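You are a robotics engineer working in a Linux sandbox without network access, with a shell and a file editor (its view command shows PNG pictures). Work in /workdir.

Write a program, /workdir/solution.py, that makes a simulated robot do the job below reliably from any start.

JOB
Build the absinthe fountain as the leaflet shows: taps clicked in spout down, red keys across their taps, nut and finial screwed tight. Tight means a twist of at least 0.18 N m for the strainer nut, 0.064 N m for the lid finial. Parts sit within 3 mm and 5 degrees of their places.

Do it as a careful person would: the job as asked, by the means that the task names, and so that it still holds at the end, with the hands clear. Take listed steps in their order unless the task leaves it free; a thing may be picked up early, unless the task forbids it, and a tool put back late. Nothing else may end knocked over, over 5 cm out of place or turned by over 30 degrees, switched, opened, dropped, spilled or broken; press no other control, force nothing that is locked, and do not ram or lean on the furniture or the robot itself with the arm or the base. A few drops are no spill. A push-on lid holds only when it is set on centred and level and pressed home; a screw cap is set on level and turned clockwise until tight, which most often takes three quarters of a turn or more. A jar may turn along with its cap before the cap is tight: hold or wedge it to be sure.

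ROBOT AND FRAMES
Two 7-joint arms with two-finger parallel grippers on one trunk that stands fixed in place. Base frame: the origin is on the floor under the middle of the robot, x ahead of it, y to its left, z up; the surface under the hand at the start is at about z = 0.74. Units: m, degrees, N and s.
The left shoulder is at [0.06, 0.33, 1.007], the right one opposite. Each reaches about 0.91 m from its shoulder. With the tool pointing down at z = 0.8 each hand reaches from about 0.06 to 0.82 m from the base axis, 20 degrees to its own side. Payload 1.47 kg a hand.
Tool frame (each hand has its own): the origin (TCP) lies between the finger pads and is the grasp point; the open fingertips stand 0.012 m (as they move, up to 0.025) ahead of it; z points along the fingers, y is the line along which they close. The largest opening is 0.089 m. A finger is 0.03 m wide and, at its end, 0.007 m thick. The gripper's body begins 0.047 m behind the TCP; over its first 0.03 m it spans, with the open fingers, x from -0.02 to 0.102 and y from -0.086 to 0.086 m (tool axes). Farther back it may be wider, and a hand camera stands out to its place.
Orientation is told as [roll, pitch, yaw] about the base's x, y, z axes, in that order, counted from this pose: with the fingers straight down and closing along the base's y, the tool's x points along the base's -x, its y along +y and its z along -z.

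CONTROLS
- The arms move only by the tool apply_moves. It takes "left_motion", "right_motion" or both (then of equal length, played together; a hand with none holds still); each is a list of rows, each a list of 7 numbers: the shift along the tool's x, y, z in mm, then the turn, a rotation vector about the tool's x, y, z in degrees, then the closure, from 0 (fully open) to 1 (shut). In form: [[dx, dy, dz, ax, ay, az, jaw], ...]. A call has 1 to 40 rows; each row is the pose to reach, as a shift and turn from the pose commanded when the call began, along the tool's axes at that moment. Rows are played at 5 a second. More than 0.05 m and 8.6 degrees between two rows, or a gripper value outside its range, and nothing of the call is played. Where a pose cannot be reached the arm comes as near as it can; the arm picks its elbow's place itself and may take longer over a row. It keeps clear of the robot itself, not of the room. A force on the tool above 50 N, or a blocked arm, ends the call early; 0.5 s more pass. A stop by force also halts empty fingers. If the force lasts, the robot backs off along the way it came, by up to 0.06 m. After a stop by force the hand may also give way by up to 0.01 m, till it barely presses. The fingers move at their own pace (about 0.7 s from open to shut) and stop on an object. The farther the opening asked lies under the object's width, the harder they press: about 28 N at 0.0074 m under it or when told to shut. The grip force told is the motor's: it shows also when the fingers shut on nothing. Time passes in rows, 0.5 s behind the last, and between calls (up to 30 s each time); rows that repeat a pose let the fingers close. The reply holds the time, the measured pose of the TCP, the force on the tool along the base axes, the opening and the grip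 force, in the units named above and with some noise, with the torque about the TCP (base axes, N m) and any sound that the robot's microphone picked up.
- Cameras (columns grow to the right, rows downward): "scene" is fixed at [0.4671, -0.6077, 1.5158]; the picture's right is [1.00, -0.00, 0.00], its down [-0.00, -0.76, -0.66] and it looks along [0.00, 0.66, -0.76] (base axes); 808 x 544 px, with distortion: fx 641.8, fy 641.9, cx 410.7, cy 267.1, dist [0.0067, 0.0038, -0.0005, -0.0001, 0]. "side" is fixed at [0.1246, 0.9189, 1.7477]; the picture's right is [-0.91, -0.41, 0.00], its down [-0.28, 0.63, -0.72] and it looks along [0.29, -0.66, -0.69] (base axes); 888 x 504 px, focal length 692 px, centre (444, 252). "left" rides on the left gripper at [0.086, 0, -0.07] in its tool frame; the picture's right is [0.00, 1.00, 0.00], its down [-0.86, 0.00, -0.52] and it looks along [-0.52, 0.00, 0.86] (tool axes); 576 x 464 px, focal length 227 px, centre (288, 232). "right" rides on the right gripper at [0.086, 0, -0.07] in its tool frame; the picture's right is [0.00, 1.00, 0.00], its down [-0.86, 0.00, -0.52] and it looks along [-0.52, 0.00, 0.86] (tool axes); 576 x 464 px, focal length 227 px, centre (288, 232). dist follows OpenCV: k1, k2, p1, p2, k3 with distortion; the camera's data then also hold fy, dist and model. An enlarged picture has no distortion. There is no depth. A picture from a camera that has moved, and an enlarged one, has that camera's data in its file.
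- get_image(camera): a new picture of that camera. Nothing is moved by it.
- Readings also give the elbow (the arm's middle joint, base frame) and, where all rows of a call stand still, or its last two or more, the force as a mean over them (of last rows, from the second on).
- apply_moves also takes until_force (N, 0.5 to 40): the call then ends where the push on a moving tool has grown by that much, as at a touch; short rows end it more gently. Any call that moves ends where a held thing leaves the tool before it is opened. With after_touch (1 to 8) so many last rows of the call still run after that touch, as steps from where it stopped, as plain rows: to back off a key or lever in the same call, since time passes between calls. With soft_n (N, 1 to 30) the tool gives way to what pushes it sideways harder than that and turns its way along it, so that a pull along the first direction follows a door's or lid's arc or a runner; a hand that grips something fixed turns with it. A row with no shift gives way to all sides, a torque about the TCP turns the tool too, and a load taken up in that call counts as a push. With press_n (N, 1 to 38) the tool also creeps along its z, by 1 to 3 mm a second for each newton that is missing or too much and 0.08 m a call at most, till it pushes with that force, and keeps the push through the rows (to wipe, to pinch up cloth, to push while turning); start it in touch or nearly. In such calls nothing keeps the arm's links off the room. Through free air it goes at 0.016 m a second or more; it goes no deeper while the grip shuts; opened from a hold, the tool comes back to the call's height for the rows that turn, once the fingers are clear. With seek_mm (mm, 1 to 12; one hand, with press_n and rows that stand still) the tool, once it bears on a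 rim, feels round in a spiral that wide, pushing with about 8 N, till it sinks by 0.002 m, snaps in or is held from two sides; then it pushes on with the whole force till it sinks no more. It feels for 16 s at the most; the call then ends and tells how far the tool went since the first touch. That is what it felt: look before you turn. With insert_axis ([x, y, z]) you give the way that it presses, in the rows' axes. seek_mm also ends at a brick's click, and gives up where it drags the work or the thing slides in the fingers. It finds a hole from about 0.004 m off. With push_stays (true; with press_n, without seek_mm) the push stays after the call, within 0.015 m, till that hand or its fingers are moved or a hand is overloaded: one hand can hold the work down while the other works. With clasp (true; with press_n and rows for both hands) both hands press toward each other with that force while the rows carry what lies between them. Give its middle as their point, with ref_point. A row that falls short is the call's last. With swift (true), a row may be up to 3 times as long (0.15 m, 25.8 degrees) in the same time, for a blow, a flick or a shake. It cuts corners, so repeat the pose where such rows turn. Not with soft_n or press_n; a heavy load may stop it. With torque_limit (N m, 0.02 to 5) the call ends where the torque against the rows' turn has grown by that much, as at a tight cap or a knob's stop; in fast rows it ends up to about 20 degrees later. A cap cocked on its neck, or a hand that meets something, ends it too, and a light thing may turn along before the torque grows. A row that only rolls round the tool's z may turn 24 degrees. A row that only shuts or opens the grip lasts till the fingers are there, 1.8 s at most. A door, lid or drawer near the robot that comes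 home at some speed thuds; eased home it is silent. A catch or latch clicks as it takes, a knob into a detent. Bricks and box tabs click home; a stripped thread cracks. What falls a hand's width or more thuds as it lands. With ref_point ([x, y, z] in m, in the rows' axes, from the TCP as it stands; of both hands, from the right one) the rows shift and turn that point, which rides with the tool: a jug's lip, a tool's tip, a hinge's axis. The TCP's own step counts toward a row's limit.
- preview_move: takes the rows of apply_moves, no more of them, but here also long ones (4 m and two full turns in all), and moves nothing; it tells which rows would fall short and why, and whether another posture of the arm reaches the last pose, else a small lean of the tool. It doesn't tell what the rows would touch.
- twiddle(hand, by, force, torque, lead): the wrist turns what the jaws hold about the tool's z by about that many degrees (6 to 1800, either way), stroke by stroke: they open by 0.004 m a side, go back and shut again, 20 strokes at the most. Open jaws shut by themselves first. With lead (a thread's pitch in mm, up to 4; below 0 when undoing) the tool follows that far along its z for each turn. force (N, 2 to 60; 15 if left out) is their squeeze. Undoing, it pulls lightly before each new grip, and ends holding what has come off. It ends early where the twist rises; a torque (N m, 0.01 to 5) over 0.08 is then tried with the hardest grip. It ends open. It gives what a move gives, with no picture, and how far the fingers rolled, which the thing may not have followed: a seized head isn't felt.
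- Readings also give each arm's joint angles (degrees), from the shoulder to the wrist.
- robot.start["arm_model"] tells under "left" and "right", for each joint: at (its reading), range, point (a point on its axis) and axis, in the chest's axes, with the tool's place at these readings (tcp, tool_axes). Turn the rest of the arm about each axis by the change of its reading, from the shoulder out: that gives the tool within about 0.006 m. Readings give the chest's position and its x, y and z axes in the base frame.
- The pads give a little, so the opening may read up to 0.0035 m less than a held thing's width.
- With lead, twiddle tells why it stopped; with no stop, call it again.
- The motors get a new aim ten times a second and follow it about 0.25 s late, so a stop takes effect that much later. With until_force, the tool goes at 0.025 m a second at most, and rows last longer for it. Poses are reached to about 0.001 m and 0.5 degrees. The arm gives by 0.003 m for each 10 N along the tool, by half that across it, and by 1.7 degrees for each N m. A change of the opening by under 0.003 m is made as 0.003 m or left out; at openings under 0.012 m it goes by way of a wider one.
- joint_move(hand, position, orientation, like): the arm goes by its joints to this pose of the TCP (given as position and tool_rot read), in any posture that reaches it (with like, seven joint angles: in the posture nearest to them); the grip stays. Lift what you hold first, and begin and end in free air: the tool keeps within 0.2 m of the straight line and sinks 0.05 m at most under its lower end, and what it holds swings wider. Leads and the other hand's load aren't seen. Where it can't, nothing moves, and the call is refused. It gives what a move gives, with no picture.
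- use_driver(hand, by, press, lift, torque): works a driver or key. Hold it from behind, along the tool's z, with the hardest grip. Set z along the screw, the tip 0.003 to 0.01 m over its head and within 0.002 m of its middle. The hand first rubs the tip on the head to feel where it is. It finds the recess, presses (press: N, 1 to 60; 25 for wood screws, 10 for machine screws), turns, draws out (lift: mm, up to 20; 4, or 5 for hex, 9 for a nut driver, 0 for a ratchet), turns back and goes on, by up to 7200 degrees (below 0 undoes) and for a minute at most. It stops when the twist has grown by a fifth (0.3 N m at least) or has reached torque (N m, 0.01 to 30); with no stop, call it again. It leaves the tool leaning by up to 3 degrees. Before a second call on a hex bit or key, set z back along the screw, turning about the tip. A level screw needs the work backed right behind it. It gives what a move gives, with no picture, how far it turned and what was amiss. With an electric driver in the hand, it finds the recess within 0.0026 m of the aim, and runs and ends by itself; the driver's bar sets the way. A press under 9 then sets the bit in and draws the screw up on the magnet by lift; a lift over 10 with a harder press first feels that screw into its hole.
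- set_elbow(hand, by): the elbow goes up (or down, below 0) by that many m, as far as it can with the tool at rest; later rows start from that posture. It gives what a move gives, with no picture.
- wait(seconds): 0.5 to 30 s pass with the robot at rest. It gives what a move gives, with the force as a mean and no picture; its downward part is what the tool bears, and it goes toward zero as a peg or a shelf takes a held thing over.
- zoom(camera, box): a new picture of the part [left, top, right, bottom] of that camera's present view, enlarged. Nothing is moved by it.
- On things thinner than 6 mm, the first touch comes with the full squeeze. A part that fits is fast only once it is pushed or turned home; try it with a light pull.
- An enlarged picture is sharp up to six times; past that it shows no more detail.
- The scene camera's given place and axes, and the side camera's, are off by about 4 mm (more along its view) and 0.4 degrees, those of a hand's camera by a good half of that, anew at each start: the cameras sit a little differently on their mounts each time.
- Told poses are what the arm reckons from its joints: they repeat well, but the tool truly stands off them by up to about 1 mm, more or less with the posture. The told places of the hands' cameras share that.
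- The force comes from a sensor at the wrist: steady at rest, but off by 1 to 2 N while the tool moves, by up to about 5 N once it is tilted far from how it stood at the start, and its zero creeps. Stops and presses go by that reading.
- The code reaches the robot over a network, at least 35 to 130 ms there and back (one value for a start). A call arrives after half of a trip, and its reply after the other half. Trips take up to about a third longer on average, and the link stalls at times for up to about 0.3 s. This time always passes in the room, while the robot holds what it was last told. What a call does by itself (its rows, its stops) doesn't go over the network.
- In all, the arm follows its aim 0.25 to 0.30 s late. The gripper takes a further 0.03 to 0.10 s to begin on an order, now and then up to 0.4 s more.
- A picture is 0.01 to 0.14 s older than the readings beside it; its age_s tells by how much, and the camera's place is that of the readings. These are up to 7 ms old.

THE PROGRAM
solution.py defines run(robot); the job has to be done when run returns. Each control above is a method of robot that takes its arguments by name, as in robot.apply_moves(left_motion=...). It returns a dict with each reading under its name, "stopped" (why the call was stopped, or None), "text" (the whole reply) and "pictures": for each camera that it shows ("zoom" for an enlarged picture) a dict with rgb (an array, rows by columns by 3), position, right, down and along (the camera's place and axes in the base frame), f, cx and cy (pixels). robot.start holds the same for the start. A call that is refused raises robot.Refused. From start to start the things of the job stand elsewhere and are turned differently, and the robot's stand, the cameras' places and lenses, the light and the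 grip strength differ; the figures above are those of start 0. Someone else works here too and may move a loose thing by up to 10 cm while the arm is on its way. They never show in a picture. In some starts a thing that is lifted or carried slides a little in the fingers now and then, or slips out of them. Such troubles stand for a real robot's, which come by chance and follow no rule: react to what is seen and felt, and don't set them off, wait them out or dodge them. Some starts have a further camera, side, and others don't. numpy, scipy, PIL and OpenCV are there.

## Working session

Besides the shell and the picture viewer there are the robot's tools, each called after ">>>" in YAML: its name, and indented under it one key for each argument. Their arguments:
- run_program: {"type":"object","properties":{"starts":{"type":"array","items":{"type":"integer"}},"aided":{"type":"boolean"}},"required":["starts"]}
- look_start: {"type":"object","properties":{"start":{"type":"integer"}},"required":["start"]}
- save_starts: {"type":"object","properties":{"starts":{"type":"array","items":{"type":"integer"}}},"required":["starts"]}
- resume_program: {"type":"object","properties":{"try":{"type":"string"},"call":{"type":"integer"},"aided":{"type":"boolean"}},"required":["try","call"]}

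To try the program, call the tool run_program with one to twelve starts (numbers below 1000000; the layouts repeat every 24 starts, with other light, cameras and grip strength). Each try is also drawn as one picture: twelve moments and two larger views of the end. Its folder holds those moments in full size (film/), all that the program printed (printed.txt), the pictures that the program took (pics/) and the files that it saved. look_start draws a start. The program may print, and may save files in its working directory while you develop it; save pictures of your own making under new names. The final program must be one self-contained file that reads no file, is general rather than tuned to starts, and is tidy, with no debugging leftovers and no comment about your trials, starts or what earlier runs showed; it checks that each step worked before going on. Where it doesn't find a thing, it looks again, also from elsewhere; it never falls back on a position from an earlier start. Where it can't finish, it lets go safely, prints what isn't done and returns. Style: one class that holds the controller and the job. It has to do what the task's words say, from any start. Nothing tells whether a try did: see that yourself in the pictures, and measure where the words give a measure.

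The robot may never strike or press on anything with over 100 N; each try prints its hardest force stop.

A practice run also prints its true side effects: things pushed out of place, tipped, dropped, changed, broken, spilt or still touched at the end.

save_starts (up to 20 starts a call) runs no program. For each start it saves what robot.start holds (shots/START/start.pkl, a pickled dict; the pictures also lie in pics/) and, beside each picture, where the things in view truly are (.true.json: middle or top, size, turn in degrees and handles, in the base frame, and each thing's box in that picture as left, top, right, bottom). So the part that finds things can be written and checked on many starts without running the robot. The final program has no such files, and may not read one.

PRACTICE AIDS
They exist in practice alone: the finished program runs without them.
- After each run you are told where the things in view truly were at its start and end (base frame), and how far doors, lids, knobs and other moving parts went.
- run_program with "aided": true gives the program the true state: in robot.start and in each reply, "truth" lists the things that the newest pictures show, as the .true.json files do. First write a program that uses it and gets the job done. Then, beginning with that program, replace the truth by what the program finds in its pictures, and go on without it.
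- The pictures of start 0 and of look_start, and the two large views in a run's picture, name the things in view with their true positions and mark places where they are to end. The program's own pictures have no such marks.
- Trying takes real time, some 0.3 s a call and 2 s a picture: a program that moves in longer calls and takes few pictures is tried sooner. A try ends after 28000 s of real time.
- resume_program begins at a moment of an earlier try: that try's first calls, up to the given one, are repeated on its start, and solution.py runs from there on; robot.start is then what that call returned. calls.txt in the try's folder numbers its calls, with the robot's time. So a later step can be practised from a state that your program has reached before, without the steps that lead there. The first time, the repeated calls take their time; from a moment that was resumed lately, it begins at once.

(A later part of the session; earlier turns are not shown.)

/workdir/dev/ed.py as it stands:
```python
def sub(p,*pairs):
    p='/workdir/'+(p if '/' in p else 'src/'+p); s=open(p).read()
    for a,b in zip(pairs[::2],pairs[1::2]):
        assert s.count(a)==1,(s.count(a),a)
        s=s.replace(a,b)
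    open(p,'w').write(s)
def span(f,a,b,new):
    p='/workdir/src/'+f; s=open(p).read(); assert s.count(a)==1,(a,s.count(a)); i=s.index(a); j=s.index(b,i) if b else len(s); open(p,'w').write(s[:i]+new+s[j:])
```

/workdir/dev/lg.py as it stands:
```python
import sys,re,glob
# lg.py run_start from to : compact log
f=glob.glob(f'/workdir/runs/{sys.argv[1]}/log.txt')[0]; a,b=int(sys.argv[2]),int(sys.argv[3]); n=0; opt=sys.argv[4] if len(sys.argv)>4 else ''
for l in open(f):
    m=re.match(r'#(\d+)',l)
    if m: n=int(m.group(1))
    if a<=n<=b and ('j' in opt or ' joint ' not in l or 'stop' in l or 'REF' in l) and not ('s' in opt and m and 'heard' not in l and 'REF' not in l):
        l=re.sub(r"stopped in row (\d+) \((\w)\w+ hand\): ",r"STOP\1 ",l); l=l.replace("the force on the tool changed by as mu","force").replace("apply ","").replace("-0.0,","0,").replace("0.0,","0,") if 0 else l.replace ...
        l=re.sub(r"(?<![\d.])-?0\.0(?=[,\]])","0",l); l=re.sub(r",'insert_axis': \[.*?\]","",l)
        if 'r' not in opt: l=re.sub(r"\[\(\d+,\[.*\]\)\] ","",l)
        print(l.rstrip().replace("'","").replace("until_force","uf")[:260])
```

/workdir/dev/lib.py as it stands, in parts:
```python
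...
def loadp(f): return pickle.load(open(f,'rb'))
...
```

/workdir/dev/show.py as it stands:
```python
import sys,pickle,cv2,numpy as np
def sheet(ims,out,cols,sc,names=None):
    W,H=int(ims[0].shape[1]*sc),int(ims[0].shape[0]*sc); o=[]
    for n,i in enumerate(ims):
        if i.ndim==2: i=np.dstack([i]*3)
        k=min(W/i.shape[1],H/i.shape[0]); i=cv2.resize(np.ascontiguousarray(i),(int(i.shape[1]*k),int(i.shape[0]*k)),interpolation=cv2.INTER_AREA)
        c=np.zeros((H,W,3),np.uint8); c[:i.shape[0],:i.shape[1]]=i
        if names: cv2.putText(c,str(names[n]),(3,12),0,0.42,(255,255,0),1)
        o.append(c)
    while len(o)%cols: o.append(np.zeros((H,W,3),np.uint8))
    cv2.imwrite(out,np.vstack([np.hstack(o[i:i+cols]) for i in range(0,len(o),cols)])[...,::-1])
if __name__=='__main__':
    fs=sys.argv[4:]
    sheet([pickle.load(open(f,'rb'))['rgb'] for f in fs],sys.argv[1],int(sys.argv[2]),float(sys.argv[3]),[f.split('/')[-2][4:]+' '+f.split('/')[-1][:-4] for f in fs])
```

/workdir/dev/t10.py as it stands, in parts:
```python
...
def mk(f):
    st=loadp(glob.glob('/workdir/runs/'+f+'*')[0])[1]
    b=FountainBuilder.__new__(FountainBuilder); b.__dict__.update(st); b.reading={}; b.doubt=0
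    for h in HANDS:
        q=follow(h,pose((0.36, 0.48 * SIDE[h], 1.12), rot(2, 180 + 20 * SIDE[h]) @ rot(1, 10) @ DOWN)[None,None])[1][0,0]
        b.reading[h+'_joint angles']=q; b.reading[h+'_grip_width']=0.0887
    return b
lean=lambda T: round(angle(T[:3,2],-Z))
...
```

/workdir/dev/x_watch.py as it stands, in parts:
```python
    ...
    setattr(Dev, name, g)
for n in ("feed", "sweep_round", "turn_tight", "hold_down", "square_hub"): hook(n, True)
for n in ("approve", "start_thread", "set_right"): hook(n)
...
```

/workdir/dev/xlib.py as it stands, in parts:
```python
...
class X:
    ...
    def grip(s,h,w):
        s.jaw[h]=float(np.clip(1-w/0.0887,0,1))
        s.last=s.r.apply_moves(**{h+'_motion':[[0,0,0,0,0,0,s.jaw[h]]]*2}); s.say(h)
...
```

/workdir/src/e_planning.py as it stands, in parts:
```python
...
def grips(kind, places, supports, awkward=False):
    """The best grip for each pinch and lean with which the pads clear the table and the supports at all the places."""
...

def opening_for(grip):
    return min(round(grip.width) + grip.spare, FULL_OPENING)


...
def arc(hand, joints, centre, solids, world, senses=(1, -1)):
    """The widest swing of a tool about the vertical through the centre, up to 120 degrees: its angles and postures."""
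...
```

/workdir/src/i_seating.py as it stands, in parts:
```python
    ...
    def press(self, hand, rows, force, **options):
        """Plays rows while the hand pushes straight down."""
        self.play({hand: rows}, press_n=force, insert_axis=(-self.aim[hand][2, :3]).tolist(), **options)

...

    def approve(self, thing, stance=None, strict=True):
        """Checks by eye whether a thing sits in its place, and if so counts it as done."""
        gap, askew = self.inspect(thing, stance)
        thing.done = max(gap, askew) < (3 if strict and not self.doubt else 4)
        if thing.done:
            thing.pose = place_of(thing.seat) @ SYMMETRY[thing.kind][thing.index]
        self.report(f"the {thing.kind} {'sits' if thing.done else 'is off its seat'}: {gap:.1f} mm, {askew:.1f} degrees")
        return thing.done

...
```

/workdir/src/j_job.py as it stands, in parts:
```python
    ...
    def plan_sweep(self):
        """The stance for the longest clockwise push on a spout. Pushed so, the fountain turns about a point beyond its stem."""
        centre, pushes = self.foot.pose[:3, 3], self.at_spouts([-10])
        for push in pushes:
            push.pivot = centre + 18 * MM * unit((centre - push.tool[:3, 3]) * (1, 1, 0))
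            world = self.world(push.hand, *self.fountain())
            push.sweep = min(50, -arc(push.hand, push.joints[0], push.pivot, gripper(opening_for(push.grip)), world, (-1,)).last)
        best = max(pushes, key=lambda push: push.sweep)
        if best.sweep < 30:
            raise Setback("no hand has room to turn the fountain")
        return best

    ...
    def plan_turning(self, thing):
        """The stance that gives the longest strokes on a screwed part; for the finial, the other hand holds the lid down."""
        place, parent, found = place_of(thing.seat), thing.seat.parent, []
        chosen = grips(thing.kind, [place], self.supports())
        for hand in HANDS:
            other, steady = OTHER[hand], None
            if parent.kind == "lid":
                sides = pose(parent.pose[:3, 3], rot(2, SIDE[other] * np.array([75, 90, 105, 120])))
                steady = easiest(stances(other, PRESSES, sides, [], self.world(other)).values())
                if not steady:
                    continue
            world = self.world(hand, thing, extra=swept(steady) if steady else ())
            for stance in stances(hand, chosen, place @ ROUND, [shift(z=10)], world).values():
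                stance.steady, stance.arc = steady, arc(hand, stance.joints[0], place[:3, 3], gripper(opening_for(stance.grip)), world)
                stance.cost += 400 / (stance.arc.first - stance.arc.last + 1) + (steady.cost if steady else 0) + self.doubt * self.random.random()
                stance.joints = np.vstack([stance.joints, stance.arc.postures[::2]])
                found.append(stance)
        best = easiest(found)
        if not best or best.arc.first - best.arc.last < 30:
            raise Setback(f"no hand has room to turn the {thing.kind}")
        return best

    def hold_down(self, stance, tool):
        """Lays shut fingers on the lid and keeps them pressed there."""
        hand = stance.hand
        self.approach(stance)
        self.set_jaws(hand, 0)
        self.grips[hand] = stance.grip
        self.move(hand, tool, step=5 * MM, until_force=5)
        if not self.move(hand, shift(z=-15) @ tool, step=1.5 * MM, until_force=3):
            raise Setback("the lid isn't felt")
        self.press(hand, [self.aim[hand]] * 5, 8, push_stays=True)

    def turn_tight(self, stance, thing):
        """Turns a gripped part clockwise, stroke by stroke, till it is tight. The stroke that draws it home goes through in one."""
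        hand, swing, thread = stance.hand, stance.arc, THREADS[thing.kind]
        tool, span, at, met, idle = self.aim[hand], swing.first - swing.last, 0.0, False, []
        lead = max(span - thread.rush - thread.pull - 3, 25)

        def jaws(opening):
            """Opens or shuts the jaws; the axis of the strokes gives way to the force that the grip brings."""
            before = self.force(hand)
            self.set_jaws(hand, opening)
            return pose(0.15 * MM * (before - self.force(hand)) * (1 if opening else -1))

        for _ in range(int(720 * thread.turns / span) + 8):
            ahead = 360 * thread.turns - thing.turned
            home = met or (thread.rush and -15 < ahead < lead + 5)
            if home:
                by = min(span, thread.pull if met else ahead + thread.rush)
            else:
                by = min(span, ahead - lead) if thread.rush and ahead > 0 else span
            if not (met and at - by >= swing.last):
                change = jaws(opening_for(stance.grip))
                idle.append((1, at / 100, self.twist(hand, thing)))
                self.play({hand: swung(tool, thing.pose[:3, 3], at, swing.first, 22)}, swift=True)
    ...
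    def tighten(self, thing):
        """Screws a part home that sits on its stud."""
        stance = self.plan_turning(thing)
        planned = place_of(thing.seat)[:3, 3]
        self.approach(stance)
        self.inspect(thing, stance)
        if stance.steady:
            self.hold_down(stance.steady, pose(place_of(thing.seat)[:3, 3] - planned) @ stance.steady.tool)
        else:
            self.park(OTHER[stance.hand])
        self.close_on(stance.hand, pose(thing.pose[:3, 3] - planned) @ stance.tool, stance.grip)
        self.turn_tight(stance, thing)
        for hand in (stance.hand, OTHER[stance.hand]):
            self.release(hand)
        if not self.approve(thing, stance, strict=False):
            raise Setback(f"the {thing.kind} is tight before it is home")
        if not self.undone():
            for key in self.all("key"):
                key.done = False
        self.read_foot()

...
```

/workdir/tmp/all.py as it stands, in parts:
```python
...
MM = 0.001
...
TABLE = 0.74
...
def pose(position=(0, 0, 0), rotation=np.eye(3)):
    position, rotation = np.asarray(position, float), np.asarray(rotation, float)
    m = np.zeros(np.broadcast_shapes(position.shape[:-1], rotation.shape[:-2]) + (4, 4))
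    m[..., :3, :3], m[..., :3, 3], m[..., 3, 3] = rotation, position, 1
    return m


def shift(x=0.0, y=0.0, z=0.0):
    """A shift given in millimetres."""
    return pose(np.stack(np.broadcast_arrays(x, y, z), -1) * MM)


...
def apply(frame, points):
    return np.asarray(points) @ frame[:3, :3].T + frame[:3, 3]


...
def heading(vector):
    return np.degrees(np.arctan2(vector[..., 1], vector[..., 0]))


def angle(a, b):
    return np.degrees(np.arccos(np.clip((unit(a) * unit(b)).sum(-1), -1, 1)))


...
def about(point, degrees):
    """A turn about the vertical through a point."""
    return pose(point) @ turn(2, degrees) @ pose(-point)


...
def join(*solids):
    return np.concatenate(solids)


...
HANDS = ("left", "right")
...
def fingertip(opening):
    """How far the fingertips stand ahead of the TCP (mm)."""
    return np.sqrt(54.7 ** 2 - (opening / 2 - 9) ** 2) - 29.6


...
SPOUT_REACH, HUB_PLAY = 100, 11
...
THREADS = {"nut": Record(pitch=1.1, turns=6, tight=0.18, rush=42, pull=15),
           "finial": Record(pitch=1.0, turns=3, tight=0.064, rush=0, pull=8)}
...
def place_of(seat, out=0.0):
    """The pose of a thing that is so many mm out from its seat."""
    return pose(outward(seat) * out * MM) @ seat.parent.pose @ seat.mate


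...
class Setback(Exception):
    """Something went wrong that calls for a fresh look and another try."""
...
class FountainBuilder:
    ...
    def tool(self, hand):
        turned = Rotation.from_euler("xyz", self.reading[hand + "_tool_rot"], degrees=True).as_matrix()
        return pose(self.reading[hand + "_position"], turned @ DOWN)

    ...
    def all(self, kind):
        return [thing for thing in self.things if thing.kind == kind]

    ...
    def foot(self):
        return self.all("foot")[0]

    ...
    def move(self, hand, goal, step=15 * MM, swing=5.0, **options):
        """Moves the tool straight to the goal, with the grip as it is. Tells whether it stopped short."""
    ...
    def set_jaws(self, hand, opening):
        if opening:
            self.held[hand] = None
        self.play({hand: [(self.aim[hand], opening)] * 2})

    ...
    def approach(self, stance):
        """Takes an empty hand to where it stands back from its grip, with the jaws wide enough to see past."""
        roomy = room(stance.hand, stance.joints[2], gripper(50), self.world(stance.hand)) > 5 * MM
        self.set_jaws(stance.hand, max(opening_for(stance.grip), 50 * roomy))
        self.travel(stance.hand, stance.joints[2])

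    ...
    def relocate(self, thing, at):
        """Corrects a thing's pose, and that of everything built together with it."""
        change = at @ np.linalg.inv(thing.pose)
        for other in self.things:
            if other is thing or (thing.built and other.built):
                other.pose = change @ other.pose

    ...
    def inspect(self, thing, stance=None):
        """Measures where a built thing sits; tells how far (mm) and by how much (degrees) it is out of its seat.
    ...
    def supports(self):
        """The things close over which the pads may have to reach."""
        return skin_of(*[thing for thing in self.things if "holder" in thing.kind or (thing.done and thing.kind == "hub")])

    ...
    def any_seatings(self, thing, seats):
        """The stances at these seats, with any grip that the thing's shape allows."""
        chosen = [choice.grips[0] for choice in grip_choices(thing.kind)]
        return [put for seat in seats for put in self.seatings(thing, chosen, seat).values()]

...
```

```bash
cd /workdir/dev && cat > e1.py <<'EOF'
from ed import *
sub("e_planning.py", '''def opening_for(grip):''', '''def above_base(grip):
    """The grip moved up a screwed part so far that the pads can't close on what lies under it."""
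    x, _, z = apply(np.linalg.inv(grip.tool), np.arange(-10, 3)[:, None] * MM * Z).T / MM
    overlap = np.sum((np.abs(x) < 16) & (z < fingertip(grip.width)))
    return Record(**{**vars(grip), "tool": shift(z=overlap) @ grip.tool})


def opening_for(grip):''')
sub("j_job.py",
'''        chosen = grips(thing.kind, [place], self.supports())
        for hand in HANDS:
            other, steady''', '''        chosen = [above_base(grip) for grip in grips(thing.kind, [place], self.supports())]
        for hand in HANDS:
            other, steady''',
'''                stance.cost += 400 / (stance.arc.first - stance.arc.last + 1) + (steady.cost if steady else 0) + self.doubt * self.random.random()
''', '''                stance.cost += 400 / (stance.arc.first - stance.arc.last + 1) + angle(stance.tool[:3, 2], -Z) / 30
                stance.cost += (steady.cost if steady else 0) + self.doubt * self.random.random()
''',
'''    def hold_down(self, stance, tool):
        """Lays shut fingers on the lid and keeps them pressed there."""
        hand = stance.hand
        self.approach(stance)
        self.set_jaws(hand, 0)
        self.grips[hand] = stance.grip
        self.move(hand, tool, step=5 * MM, until_force=5)
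        if not self.move(hand, shift(z=-15) @ tool, step=1.5 * MM, until_force=3):
            raise Setback("the lid isn't felt")
        self.press(hand, [self.aim[hand]] * 5, 8, push_stays=True)
''', '''    def hold_down(self, stance):
        """Lays shut fingers on the lid and keeps them pressed there."""
        hand = stance.hand
        self.grips[hand], self.aim[hand] = stance.grip, self.tool(hand)
        self.move(hand, stance.tool, step=5 * MM, until_force=5)
        if not self.move(hand, shift(z=-15) @ stance.tool, step=1.5 * MM, until_force=3):
            raise Setback("the lid isn't felt")
        self.press(hand, [self.aim[hand]] * 5, 8, push_stays=True)
        stance.level = self.tool(hand)[2, 3]
''',
'''            ahead = 360 * thread.turns - thing.turned
            home =''', '''            if steady and self.tool(steady.hand)[2, 3] < steady.level - 4 * MM:
                self.hold_down(steady)
            ahead = 360 * thread.turns - thing.turned
            home =''',
'''        hand, swing, thread = stance.hand, stance.arc, THREADS[thing.kind]''',
'''        hand, swing, steady, thread = stance.hand, stance.arc, stance.steady, THREADS[thing.kind]''',
'''        if stance.steady:
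            self.hold_down(stance.steady, pose(place_of(thing.seat)[:3, 3] - planned) @ stance.steady.tool)
        else:''', '''        if stance.steady:
            stance.steady.tool = pose(place_of(thing.seat)[:3, 3] - planned) @ stance.steady.tool
            self.approach(stance.steady)
            self.set_jaws(stance.steady.hand, 0)
            self.hold_down(stance.steady)
        else:''',
'''        if not self.approve(thing, stance, strict=False):
            raise Setback(f"the {thing.kind} is tight before it is home")''',
'''        all_turns = thing.turned > 360 * THREADS[thing.kind].turns - 60
        if not self.approve(thing, stance, strict=False, proud=(1.4 if all_turns else 0.5) + self.doubt / 3):
            raise Setback(f"the {thing.kind} is tight before it is home")''')
sub("i_seating.py", '''    def approve(self, thing, stance=None, strict=True):
        """Checks by eye whether a thing sits in its place, and if so counts it as done."""
        gap, askew = self.inspect(thing, stance)
        thing.done = max(gap, askew) < (3 if strict and not self.doubt else 4)
''', '''    def approve(self, thing, stance=None, strict=True, proud=np.inf):
        """Checks by eye that a thing sits in its place, and no more than proud mm above it; if so, counts it as done."""
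        gap, askew = self.inspect(thing, stance)
        high = (thing.pose - place_of(thing.seat))[2, 3] / MM
        thing.done = max(gap, askew) < (3 if strict and not self.doubt else 4) and high < proud
''')
EOF
python3 e1.py && rm e1.py; cat build.py; cat lib.py | head -30; cat t10.py; ls ../runs/057_start36/s1* ../runs/056_start11/s1*
```

```text
"""build.py [final] [until=kind] [state=runs/.../sNNNN_kind.pkl] [main=dev/file.py]"""
import sys,glob,zlib,base64
o=dict(a.split('=') if '=' in a else (a,1) for a in sys.argv[1:])
s=''.join(open(f).read() for f in sorted(glob.glob('/workdir/src/*.py')))
if 'final' not in o:
    s+=open('/workdir/dev/wrap.py').read()
    if 'until' in o: s+=f"UNTIL={o['until']!r}\n"
    if 'doubt' in o: s+=f"STOP_DOUBT={o['doubt']}\n"
    if 'state' in o: s+=f"STATE={base64.b64encode(zlib.compress(open(glob.glob(o['state'])[0],'rb').read())).decode()!r}\n"
    if 'main' in o: s+=open(o['main']).read()
compile(s,'solution.py','exec'); open('/workdir/solution.py','w').write(s); print(len(s),'bytes',s.count('\n'),'lines')
import glob,pickle,json,sys
sys.path.insert(0,'/workdir/dev')
from show import sheet
open('/workdir/tmp/all.py','w').write(''.join(open(f).read() for f in sorted(glob.glob('/workdir/src/*.py')))); exec(compile(open('/workdir/tmp/all.py').read(),'/workdir/tmp/all.py','exec'))
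def loadp(f): return pickle.load(open(f,'rb'))
def toolof(P,h):
    L=P['read']; return pose(L[h+'_position'],Rotation.from_euler('xyz',L[h+'_tool_rot'],degrees=True).as_matrix()@DOWN)
def camof(P): return pose(P['position'],np.stack([P['right'],P['down'],P['along']],1))
def proj(P,pts,C=None):
    C=camof(P) if C is None else C
    p=(pts-C[:3,3])@C[:3,:3]; return p[...,:2]/p[...,2:]*P['f']+[P['cx'],P['cy']]
def draw(P,solids,C=None,sc=1,gain=1,col=(0,255,0),im=None,sp=1*MM):
    C=camof(P) if C is None else C
    if im is None: im=cv2.resize((255*(P['rgb']/255.)**(1/gain)).astype(np.uint8),None,fx=sc,fy=sc,interpolation=cv2.INTER_CUBIC)
    p,t=edges(solids,C[:3,3],sp); p=p[(p-C[:3,3])@C[:3,2]>0.01]
    for u,v in proj(P,p,C)*sc:
        if 0<=u<im.shape[1] and 0<=v<im.shape[0]: im[int(v),int(u)]=col
    return im
NONE=np.zeros(0,SOLID)
def drawv(v,P,solids,sc=1,gain=1.3,col=(0,255,0),im=None,sp=1*MM,block=None):
    if im is None: im=cv2.resize((255*(P['rgb']/255.)**(1/gain)).astype(np.uint8),None,fx=sc,fy=sc,interpolation=cv2.INTER_CUBIC)
    p,t=edges(solids,v.eye,sp); p=p[(p-v.eye)@v.camera[:3,2]>0.01]
    p=p[~hidden(v.blockers if block is None else block,v.eye,p,0.3*MM)]
    for u,w in (project(v,p)+0.5)*sc:
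        if 0<=u<im.shape[1] and 0<=w<im.shape[0]: im[int(w),int(u)]=col
    return im
CAL0={'left':np.array([-0.61,-1.97,-2.69]),'right':np.array([3.69,-0.21,-4.07])}
def oldview(P,h,w=None,cal=CAL0):
    C=camof(P); T=C@np.linalg.inv(CAMERA); C=T@shift(*-cal[h])@CAMERA
    return make_view(P,C,NONE if w is None else moved(T,gripper(w)[:12]))
from lib import *
import copy,time
def mk(f):
    st=loadp(glob.glob('/workdir/runs/'+f+'*')[0])[1]
    b=FountainBuilder.__new__(FountainBuilder); b.__dict__.update(st); b.reading={}; b.doubt=0
    for h in HANDS:
        q=follow(h,pose((0.36, 0.48 * SIDE[h], 1.12), rot(2, 180 + 20 * SIDE[h]) @ rot(1, 10) @ DOWN)[None,None])[1][0,0]
        b.reading[h+'_joint angles']=q; b.reading[h+'_grip_width']=0.0887
    return b
lean=lambda T: round(angle(T[:3,2],-Z))
if __name__=='__main__':
  for f in sys.argv[1:]:
    b=mk(f); t=time.time(); c=b.foot.pose[:3,3]
    try:
        left=90; o=''
        while left:
            P=next(filter(None,(b.plan_sweep(s) for s in range(left,0,-30))),None)
            if not P: o+='NONE'; break
            p,v=P.push,P.pivot; o+=f'[{P.sweep} push {p.hand} lean {lean(p.tool)} at {heading(p.tool[:3,3]-c):.0f}; pivot {lean(v.tool)} {P.ahead}]'; left-=P.sweep
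            b.relocate(b.foot,about(c,4-P.sweep)@b.foot.pose)
    except Setback as e: o=str(e)
    print(f,c.round(2),o,f'{time.time()-t:.0f}s',[(round(heading(k.pose[:3,3]-c)),len(b.any_seatings(k,[k.seat]))) for k in b.all('key')],flush=True)
../runs/056_start11/s1058_nut.pkl
../runs/056_start11/s1187_lid.pkl
../runs/056_start11/s1229_finial.pkl
../runs/056_start11/s1250_finial.pkl
../runs/056_start11/s1305_finial.pkl
../runs/056_start11/s1346_finial.pkl
../runs/056_start11/s1461_key.pkl
../runs/056_start11/s1503_key.pkl
../runs/056_start11/s1518_key.pkl
../runs/056_start11/s1532_key.pkl
../runs/057_start36/s1115_lid.pkl
../runs/057_start36/s1155_finial.pkl
../runs/057_start36/s1224_finial.pkl
../runs/057_start36/s1282_key.pkl
../runs/057_start36/s1294_key.pkl
../runs/057_start36/s1308_key.pkl
../runs/057_start36/s1322_key.pkl
../runs/057_start36/s1363_key.pkl
../runs/057_start36/s1402_key.pkl
../runs/057_start36/s1417_key.pkl
../runs/057_start36/s1431_key.pkl
../runs/057_start36/s1443_key.pkl
```

```bash
cd /workdir/dev && cat > t11.py <<'EOF'
from t10 import *
for f in sys.argv[1:]:
    b=mk(f); t=time.time(); c=b.foot.pose[:3,3]; o=''
    try:
        s=b.plan_turning(b.all('finial')[0]); o+=f'turn {s.hand} lean {lean(s.tool)} arc {s.arc.first}..{s.arc.last} z {(s.tool[2,3]-TABLE)/MM:.0f} | '
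        turned=0
        while turned<70:
            p=b.plan_sweep(); c=b.foot.pose[:3,3]; o+=f'[{p.sweep} {p.hand} lean {lean(p.tool)} at {heading(p.tool[:3,3]-c):.0f}]'; turned+=p.sweep-HUB_PLAY
            b.relocate(b.foot,about(p.pivot,9.5-p.sweep)@b.foot.pose)
    except Setback as e: o+=str(e)
    c=b.foot.pose[:3,3]
    print(f,c.round(3),o,f'{time.time()-t:.0f}s',[(round(heading(k.pose[:3,3]-c)),len(b.any_seatings(k,[k.seat]))) for k in b.all('key')],flush=True)
EOF
nproc; ls ../runs/057_start{13,28,30,31}/s1*key* ../runs/052_start2/s1*key* ../runs/056_start12/s1*key* | awk -F/ '!s[$3]++{print $3"/"$4}' | tr '\n' ' '; for f in 057_start36/s1282 056_start11/s1461 057_start30/s13 057_start28/s1264; do python3 t11.py $f 2>&1 | tail -3 & done; wait
```

```text
2
052_start2/s1523_key.pkl 056_start12/s1317_key.pkl 057_start13/s1215_key.pkl 057_start28/s1221_key.pkl 057_start30/s1314_key.pkl 057_start31/s1182_key.pkl 057_start30/s13 [ 0.706 -0.043  0.737] turn right lean 30 arc 60..-10 z 320 | [50 right lean 40 at -179][50 left lean 40 at 141] 12s [(-80, 8), (10, 0), (-170, 26), (100, 11)]
057_start36/s1282 [0.672 0.049 0.738] turn right lean 50 arc 70..-20 z 321 | [50 right lean 40 at -89][50 left lean 40 at 141] 13s [(10, 0), (-170, 26), (-80, 13), (100, 11)]
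056_start11/s1461 [0.685 0.097 0.739] turn right lean 40 arc 60..-30 z 322 | [50 right lean 40 at -93][50 left lean 40 at 137] 13s [(96, 13), (-174, 26), (-84, 12), (6, 0)]
057_start28/s1264 [0.636 0.107 0.74 ] turn left lean 10 arc 70..-50 z 324 | [50 left lean 50 at -180][50 left lean 45 at 140] 12s [(-81, 13), (9, 0), (-171, 26), (99, 11)]
```

```bash
cd /workdir/dev && cat > e1.py <<'EOF'
from ed import *
sub("j_job.py", '''        """The stance for the longest clockwise push on a spout. Pushed so, the fountain turns about a point beyond its stem."""
''', '''        """A stance for a long clockwise push on a spout, rather toward the robot.

        Pushed from one side, the fountain turns about a point a little beyond its stem.
        """
''', '''        best = max(pushes, key=lambda push: push.sweep)
''', '''        best = max(pushes, key=lambda push: push.sweep - push.cost - (about(push.pivot, -push.sweep) @ self.foot.pose)[0, 3] / MM)
''')
sub("dev/x_watch.py", '"turn_tight", "hold_down", "square_hub"', '"turn_tight", "square_hub"')
EOF
python3 e1.py && rm e1.py; for f in 057_start36/s1282 057_start30/s13 ; do python3 t11.py $f 2>&1 | tail -3 & done; wait; cd ..; grep -n "call\|^ *1224" runs/057_start36/calls.txt | head -3; sed -n 1222,1227p runs/057_start36/calls.txt | cut -c1-150; grep -c . runs/057_start36/calls.txt; tail -2 runs/057_start36/log.txt | cut -c1-100
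```

```text
057_start30/s13 [ 0.673 -0.047  0.737] turn right lean 30 arc 60..-10 z 320 | [50 right lean 40 at -89][50 right lean 50 at -129] 5s [(-80, 13), (10, 0), (-170, 26), (100, 11)]
057_start36/s1282 [0.655 0.053 0.738] turn right lean 50 arc 70..-20 z 321 | [50 right lean 40 at -89][50 left lean 40 at -129] 7s [(10, 0), (-170, 26), (-80, 13), (100, 11)]
1224:1224 2249.8 s apply_moves
1222 2245.3 s apply_moves
1223 2247.2 s apply_moves
1224 2249.8 s apply_moves
1225 2251.1 s apply_moves
1226 2252.3 s apply_moves
1227 2254.5 s apply_moves
1502
== #1459 2760s the fountain is built
X #1459 end hub -105.0 [0.664, 0.043] keys [1, 0, 0, 0] | sleeve -177 bowl 105 nut 122 lid 60 finial
```

```bash
cd /workdir && grep -c "hub doesn't turn freely" runs/05[67]_start*/log.txt | tr '\n' ' '; for s in 057_start13 057_start31 056_start10 056_start11 057_start28 057_start30 057_start36 056_start9 056_start12; do n=$(grep "hub doesn't turn freely" runs/$s/log.txt | head -1 | grep -o '#[0-9]*' | tr -d '#'); [ -n "$n" ] && { echo $s; python3 dev/lg.py $s $((n-20)) $n | cut -c1-130; break; }; done; grep -h SETBACK runs/05[67]_start*/log.txt | cut -d' ' -f5- | sort | uniq -c | sort -rn
```

```text
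runs/056_start10/log.txt:0 runs/056_start11/log.txt:0 runs/056_start12/log.txt:0 runs/056_start9/log.txt:1 runs/057_start13/log.txt:0 runs/057_start28/log.txt:0 runs/057_start30/log.txt:1 runs/057_start31/log.txt:0 runs/057_start36/log.txt:0 057_start30
#514 922.3  l p=[521.0,-65.0,906.8] r=[0,-74.9,0.9] F=[1.7,1.1,0.9] M=[-0.01,0.22,-0.11] w=49.9
#515 923.8  l p=[521.0,-65.1,906.8] r=[0,-74.9,1.0] F=[1.6,0.9,1.2] M=[0,0.26,-0.08] w=20.0
#516 926.4 {uf: 6} l p=[566.7,-64.2,894.3] r=[0.1,-74.9,0.9] F=[1.4,1.1,1.3] M=[-0.01,0.27,-0.11] w=20.0
#517 927.9 {uf: 6} l p=[573.7,-64.1,892.1] r=[0,-74.9,1.0] F=[1.4,1.3,1.0] M=[-0.02,0.22,-0.15] w=20.0
#519 930.3  l p=[573.8,-61.9,892.3] r=[0,-74.9,0] F=[1.8,1.1,0.8] M=[-0.01,0.21,-0.12] w=20.0
#520 931.5  l p=[573.6,-59.7,892.2] r=[0,-74.9,-1.1] F=[1.4,0.9,0.8] M=[0.01,0.19,-0.09] w=20.0
#521 932.8  l p=[573.8,-61.9,892.3] r=[0,-74.9,-0.1] F=[1.4,1.4,0.9] M=[-0.01,0.21,-0.16] w=20.0
#522 934.1  l p=[573.9,-63.2,892.0] r=[0.1,-74.9,0.9] F=[1.1,1.7,0.9] M=[-0.03,0.2,-0.19] w=20.0
#523 935.4  l p=[573.8,-65.7,892.1] r=[0.1,-74.9,1.9] F=[1.4,1.3,1.1] M=[-0.01,0.23,-0.14] w=20.0
#524 936.6  l p=[574.1,-67.9,892.0] r=[0.1,-74.9,2.9] F=[1.0,0.8,1.3] M=[0,0.25,-0.07] w=20.0
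#525 937.9  l p=[574.4,-69.9,891.9] r=[0.1,-74.9,3.9] F=[1.7,0.9,1.7] M=[-0.01,0.34,-0.07] w=20.0
#526 939.2  l p=[574.4,-70.9,892.0] r=[0.1,-74.9,4.8] F=[1.2,1.3,1.0] M=[-0.02,0.22,-0.14] w=20.0
#527 940.4  l p=[573.9,-73.8,892.1] r=[0.1,-74.9,5.9] F=[1.7,0.5,1.3] M=[0,0.27,-0.01] w=20.0
#528 941.7  l p=[574.5,-75.8,892.2] r=[0.1,-74.9,6.8] F=[1.4,0.9,1.0] M=[-0.01,0.22,-0.06] w=20.0
#529 943.0  l p=[575.1,-77.7,892.2] r=[0.2,-74.9,7.8] F=[1.2,1.7,1.0] M=[-0.02,0.22,-0.11] w=20.0
#530 944.2  l p=[574.6,-79.8,892.2] r=[0.2,-74.9,8.8] F=[1.2,1.0,0.9] M=[-0.03,0.19,-0.09] w=20.0
#531 945.5  l p=[575.2,-81.5,892.3] r=[0.2,-74.9,9.8] F=[1.2,1.1,1.3] M=[-0.01,0.23,-0.04] w=20.0
#532 946.8  l p=[575.5,-83.7,892.2] r=[0.4,-74.9,10.7] F=[1.3,2.2,1.6] M=[-0.04,0.29,-0.13] w=20.0
#533 948.0  l p=[576.0,-84.4,892.3] r=[0.9,-74.9,11.4] F=[-0.1,3.7,2.3] M=[-0.01,0.32,-0.02] w=20.5
#534 949.3  l p=[576.5,-85.6,892.3] r=[0.4,-74.9,13.1] F=[-1.3,5.6,1.5] M=[0.04,0.2,0.01] w=20.9
== #534 949s SETBACK the hub doesnt turn freely
      8 no hand can get at the key
      6 the fountain doesn't turn freely
      3 the bowl stops 4 mm short of its seat
      2 the hub doesn't turn freely
      1 the right hand closed to 31 mm instead of 25.6
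      1 the right hand closed to 26 mm instead of 22
      1 the bowl isn't seen in the hand as it should be
      1 no way for the left arm
```

```bash
cd /workdir && grep "SETBACK" runs/05[67]_start*/log.txt | grep -v "at the key\|turn freely" | cut -c6-120; s=$(grep -l "bowl stops" runs/05[67]_start*/log.txt | head -1); n=$(grep "bowl stops" $s | head -1 | grep -o '#[0-9]*' | tr -d '#'); python3 dev/lg.py $(basename $(dirname $s)) $((n-48)) $((n-28)) | cut -c1-170
```

```text
056_start11/log.txt:== #938 1573s SETBACK the right hand closed to 31 mm instead of 25.6
056_start11/log.txt:== #1250 2231s SETBACK no way for the left arm
056_start12/log.txt:== #817 1520s SETBACK the bowl isn't seen in the hand as it should be
056_start9/log.txt:== #925 1686s SETBACK the bowl stops 4 mm short of its seat
056_start9/log.txt:== #985 1776s SETBACK the bowl stops 4 mm short of its seat
056_start9/log.txt:== #1047 1870s SETBACK the bowl stops 4 mm short of its seat
057_start36/log.txt:== #875 1540s SETBACK the right hand closed to 26 mm instead of 22
   m0881_70_bowl q=0.48/90 d=[0,-1.0,-1.2] r=[0,0,0.4] q=0.65/1079 d=[-0.8,0.3,0.4] r=[0.4,0.2,0.4]
#882 1625.0  l p=[583.5,25.1,1019.6] r=[0.5,-0.2,-135.2] F=[-0.2,1.1,-2.3] M=[-0.07,0.06,0.03] w=4.8
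#883 1628.0 {uf: 6} l p=[583.4,25.0,1001.5] r=[0.5,-0.2,-135.2] F=[-0.2,1.1,-1.3] M=[-0.1,0.03,0.03] w=4.8 STOP12 forcec
#884 1629.0  l p=[583.9,25.2,1004.1] r=[0.3,-0.2,-135.2] F=[-0.1,0.8,-2.2] M=[-0.02,0.07,0.03] w=4.8
#885 1630.6 {uf: 6} l p=[583.8,24.9,1001.5] r=[0.4,-0.1,-135.2] F=[0.1,1.0,-1.3] M=[-0.11,0.02,0.03] w=4.8 STOP5 forcech
#886 1631.6  l p=[583.3,25.1,1004.1] r=[0.3,-0.2,-135.2] F=[0.2,1.1,-2.2] M=[-0.08,0.12,0.03] w=4.8
#887 1633.3 {uf: 6} l p=[583.1,25.0,1001.8] r=[0.4,-0.1,-135.2] F=[0.3,1.1,-1.8] M=[-0.12,0.06,0.03] w=4.8 STOP5 forcech
#888 1634.3  l p=[583.0,24.5,1003.8] r=[0.3,-0.2,-135.2] F=[-0.3,0.7,-1.9] M=[-0.02,0.04,0.02] w=4.8
#889 1635.8 {uf: 6} l p=[583.0,24.4,1001.7] r=[0.4,-0.1,-135.2] F=[0.1,1.1,-1.3] M=[-0.11,0.01,0.03] w=4.8 STOP5 forcech
#890 1636.8  l p=[582.6,24.5,1003.6] r=[0.3,-0.2,-135.2] F=[-0.3,0.8,-2.3] M=[-0.03,0.04,0.03] w=4.8
#891 1638.4 {uf: 6} l p=[582.9,24.4,1001.6] r=[0.4,-0.1,-135.2] F=[0.3,1.2,-1.7] M=[-0.11,0.01,0.04] w=4.8 STOP5 forcech
#892 1640.2  l p=[583.7,23.9,1003.7] r=[0.1,-0.1,-135.1] F=[-0.6,2.1,-2.4] M=[0.04,0.12,0.05] w=4.8
#893 1641.8 {uf: 6} l p=[583.8,23.8,1002.0] r=[0.1,0,-135.1] F=[0,2.3,-1.9] M=[0.08,0.1,0.08] w=4.8 STOP5 forcech
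#894 1642.8  l p=[584.5,24.1,1002.8] r=[0.3,-0.5,-135.1] F=[-1.7,2.8,-3.3] M=[0.1,0.2,0.04] w=4.8
#895 1644.2 {uf: 6} l p=[584.4,24.1,1003.1] r=[0.4,-0.3,-135.0] F=[-1.9,3.3,-1.2] M=[0.12,0.17,0.05] w=4.8 STOP4 forcech
#896 1645.2  l p=[584.8,24.0,1005.4] r=[0.2,-0.1,-135.2] F=[-2.5,1.9,-2.0] M=[0.03,0.2,-0.01] w=4.8
#897 1646.9 {uf: 6} l p=[584.6,24.7,1002.1] r=[0.4,0,-135.1] F=[-0.8,1.1,-2.2] M=[-0.04,0.12,0.01] w=4.8 STOP6 forcech
```

```bash
cd /workdir && grep "^==\|m0[89].._.._bowl\|m1[01].._.._bowl\|inspect bowl\|inspect seal" runs/056_start9/log.txt | awk '/step seal/{f=1} f' | head -44 | cut -c1-170; for d in runs/05[67]_start*; do grep -h "inspect bowl" $d/log.txt | tail -1; done
```

```text
== step seal at call 811 clock 1491.9 real 1683 cpu 441
== take seal at [ 0.672 -0.165  0.738] w=42 right lean 0 cost 1.5 -> right lean 0 cost 1.1 
   inspect seal [1.1 0.3 0.1] [-0.2 -0.6  0.6]
== #850 1558s the seal sits: 1.2 mm, 0.7 degrees
== step bowl at call 850 clock 1557.5 real 1750 cpu 452
== take bowl at [0.679 0.171 0.739] w=5.5 left lean 0 cost 1.1 -> left lean 0 cost 0.8 
   m0860_69_bowl q=0.71/353 d=[-2.0,-0.1,-1.4] r=[0.0,0.0,0.0]
   m0881_70_bowl q=0.48/90 d=[0.0,-1.0,-1.2] r=[0.0,0.0,0.4] q=0.65/1079 d=[-0.8,0.3,0.4] r=[0.4,0.2,0.4]
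== #925 1686s SETBACK the bowl stops 4 mm short of its seat
== step bowl at call 925 clock 1685.8 real 1994 cpu 472
== take bowl at [ 0.618 -0.01   0.958] w=5.5 held -> left lean 0 cost 0.8 
   m0941_71_bowl q=0.42/99 d=[0.4,0.1,-0.2] r=[0.0,0.0,-0.0] q=0.64/1052 d=[-0.3,-0.8,-0.1] r=[0.1,-0.1,0.6]
== #985 1776s SETBACK the bowl stops 4 mm short of its seat
== step bowl at call 985 clock 1776.5 real 2167 cpu 482
== take bowl at [ 0.618 -0.011  0.957] w=5.5 held -> left lean 0 cost 0.8 
   m1001_72_bowl q=0.43/109 d=[0.4,-0.4,0.0] r=[0.0,0.0,-0.1] q=0.68/894 d=[0.0,-0.1,-0.0] r=[-0.1,0.1,0.1]
== #1047 1870s SETBACK the bowl stops 4 mm short of its seat
== take bowl at [ 0.619 -0.011  0.958] w=5.5 held -> left lean 0 cost 0.9 STOPOVER
   m1058_73_bowl q=0.70/610 d=[-0.4,-0.2,-0.5] r=[0.3,0.0,0.5]
== step bowl at call 1062 clock 1895.4 real 2362 cpu 495
== step bowl at call 1100 clock 1975.8 real 2531 cpu 575
== take bowl at [0.717 0.27  0.739] w=5.5 left lean 10 cost 1.1 -> left lean 10 cost 0.8 
   m1111_80_bowl q=0.70/345 d=[-2.0,-0.6,-0.8] r=[0.0,0.0,0.0]
   m1130_81_bowl q=0.60/88 d=[-1.6,0.3,0.4] r=[0.0,0.0,-0.0] q=0.67/1546 d=[0.9,0.3,-1.5] r=[-0.4,-3.9,-0.2]
   m1143_82_bowl q=0.49/110 d=[-0.4,-0.6,-0.6] r=[0.0,0.0,-0.1] q=0.69/1295 d=[-0.3,-0.1,0.0] r=[-0.2,0.2,0.2]
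   inspect bowl [-0.5  0.2 -0.6] [ 0.  -0.2 -1.5]
== #1159 2101s the bowl sits: 0.8 mm, 0.2 degrees
== step nut at call 1159 clock 2101.1 real 2659 cpu 606
== take nut at [ 0.752 -0.072  0.75 ] w=25.6 right lean 48 cost 2.5 -> right lean 40 cost 1.3 STOPOVER
== take nut at [ 0.535 -0.21   0.74 ] w=25.6 right lean 10 cost 0.9 -> right lean 10 cost 0.9 
== step nut at call 1233 clock 2255.2 real 2856 cpu 633
== turning right lean 10 arc 60..-60 cost 4.2
== #1328 2443s the nut is tight at 0.34 N m
== #1337 2456s the nut sits: 0.4 mm, 0.8 degrees
== step lid at call 1346 clock 2475.6 real 3383 cpu 700
== take lid at [0.545 0.241 0.737] w=22 left lean 10 cost 1.5 -> left lean 10 cost 1.0 
== #1387 2572s the lid sits: 0.5 mm, 0.3 degrees
== step finial at call 1387 clock 2571.8 real 3488 cpu 714
== take finial at [ 0.722 -0.287  0.756] w=23 right lean 0 cost 1.5 -> right lean 0 cost 2.1 STOPOVER
== take finial at [0.543 0.177 0.754] w=23 left lean 20 cost 1.7 -> left lean 80 cost 2.0 
== step finial at call 1464 clock 2726.3 real 3641 cpu 748
== turning right lean 10 arc 60..-60 cost 6.1
== #1535 2865s the finial is tight at 0.11 N m
== #1546 2882s the finial sits: 0.2 mm, 0.1 degrees
   inspect bowl [ 0.1 -0.2 -0.4] [-0.1  0.2  0.1]
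   inspect bowl [-0.8  0.  -0.7] [-0.   0.5 -0.4]
   inspect bowl [-0.6 -0.2 -0.6] [-0.  -0.2 -0.7]
   inspect bowl [-0.5  0.2 -0.6] [ 0.  -0.2 -1.5]
   inspect bowl [ 0.7  1.7 -2.3] [ 0.1  0.2 -1.1]
   inspect bowl [-0.5  0.5 -0.5] [ 0.2 -0.2 -0.7]
   inspect bowl [-0.1  0.2 -0.3] [-0.4  0.1  0.2]
   inspect bowl [-0.1 -0.3 -0.4] [-0.2  0.3  0.7]
   inspect bowl [ 0.4  1.4 -0.6] [-0.   0.1  1.4]
```

```bash
cd /workdir/dev && cat > t12.py <<'EOF'
from lib import *
for d in sorted(glob.glob('/workdir/runs/05[267]_start*')):
    o=[]
    for f in sorted(glob.glob(d+'/s[0-9]*.pkl')):
        st=loadp(f)[1]; ft=[t for t in st['things'] if t.kind=='foot']
        if ft: o.append(f"{f.split('_')[-1][0]}{(ft[0].pose[2,3]-TABLE)/MM:.1f}")
    print(d[-11:],' '.join(o[:24]))
EOF
python3 t12.py; grep -n "^TABLE" ../src/*.py
```

```text
/052_start0 s-1.6 h-1.9 h-0.0 t-2.7 t-1.1 t-4.0 t-2.1 k-0.9 k0.3 k-0.9 k0.6 k0.1 k-1.5 s-2.0 s-2.0 s-1.2 b-1.4 n-2.9 n-2.9 l-0.1 f-1.9 f-0.4 k-2.0 k-2.4
/052_start2 s-1.3 h-1.9 t-3.6 t-4.7 t-4.0 t-2.7 t-3.5 t-0.5 k-0.8 k0.0 k0.2 k0.3 k1.2 k1.3 k-1.7 s-2.5 b-3.0 b-3.0 b-2.3 n-2.5 n-2.5 l-0.1 f-1.9 f-0.3
/052_start3 s-1.1 h-1.4 h-2.2 h-2.4 t-3.7 t-2.8 t-1.2 t-2.5 t-2.0 k0.1 k-0.3 k-0.3 k1.4 k1.1 k-1.8 k1.1 s2.3 b-1.5 n-3.0 n-3.0 n-2.7 n-1.3 l-0.6 f-1.8
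/052_start5 s-1.4 h-1.1 t-1.1 t-3.6 t-0.5 t-1.6 t-1.2 k-0.2 k0.2 k-0.3 k1.3 k1.7 k0.2 s-0.0 b-1.6 n-1.1 n-1.1 l-0.2 f-2.3 f-0.5 k-0.3 k-0.3 k-0.4 k-0.1
056_start10 s-1.7 h-1.7 t-2.6 t-4.2 t-0.6 t-0.5 k-0.5 k-0.9 k0.3 k-0.6 k0.4 s-0.7 b-3.1 n-2.1 n-2.5 l-0.5 f-1.8 f-1.3 k-0.6 k-2.3 k-2.4 k-1.5
056_start11 s-1.9 h0.0 t-3.7 t-2.9 t-3.6 t-2.4 k-1.0 k0.2 k0.4 k0.0 k-1.2 s0.7 b-3.7 n-4.2 n-4.2 n-4.1 n-2.6 l-4.8 f-1.2 f-1.2 f-0.3 f-0.4 k-0.7 k0.5
056_start12 s-2.5 h0.2 t-4.1 t-5.1 t-1.7 t-2.6 k-1.6 k-2.9 k-0.3 k-1.3 k1.5 s-0.0 b-2.5 b-2.5 n-2.1 n-3.5 n-2.2 l-3.6 f-2.6 f-0.5 k-2.9 k-3.2 k-3.2 k-5.0
/056_start9 s-2.8 h-0.7 t-3.1 t-3.3 t-1.6 t-1.6 k-2.7 k-2.7 k-1.1 k-1.6 k-0.9 k1.0 k2.2 s1.2 b-4.5 b-5.7 b-5.9 b-5.8 b-2.3 n-1.6 n-3.2 l-2.3 f-2.0 f-0.3
057_start13 s3.4 h0.2 t-1.8 t-4.4 t3.9 t5.4 t6.1 t3.1 k-0.6 k2.6 k0.6 k-0.4 k-2.6 s0.7 b-1.7 n3.6 n5.1 l1.5 f6.2 f-0.1 k1.6 k0.3 k-1.0 k1.5
057_start28 s-1.2 h0.2 t-0.9 t-3.3 t-0.8 t-2.6 k-0.6 k-0.5 k-1.3 k-0.1 k0.3 s0.6 b-2.6 n-0.8 n-0.5 l-0.4 f-1.4 f0.0 k-0.6 k-0.6 k0.7 k0.3 k-0.0 k-0.1
057_start30 s-1.8 h-0.2 t-4.1 t-3.3 t-1.8 t-3.5 k-1.7 k-1.7 k-3.4 k-3.0 k0.1 k1.2 k1.3 s0.2 b-3.0 n-2.1 n-1.9 l0.1 f-2.3 f-0.6 k-1.9 k-2.1 k-2.6 k-2.6
057_start31 s-2.0 h-1.9 t-4.1 t-3.4 t-3.8 t-1.7 k-0.7 k-0.8 k1.2 k0.4 k0.8 s1.2 b-2.7 n-3.6 n-2.8 l-4.7 f-1.4 f-0.8 k-3.8 k-3.2 k-1.8 k-2.5 k0.7 k1.2
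057_start36 s-1.8 h-1.3 t-4.2 t-3.8 t-0.6 t-2.6 k-1.0 k-0.8 k0.3 k0.2 k1.7 s-0.0 b-4.2 n-1.8 n-1.8 n-3.2 n-3.2 l-3.8 f-1.9 f-0.2 k-2.0 k-3.4 k-0.8 k-0.7
../src/a_geometry.py:18:TABLE = 0.74
```

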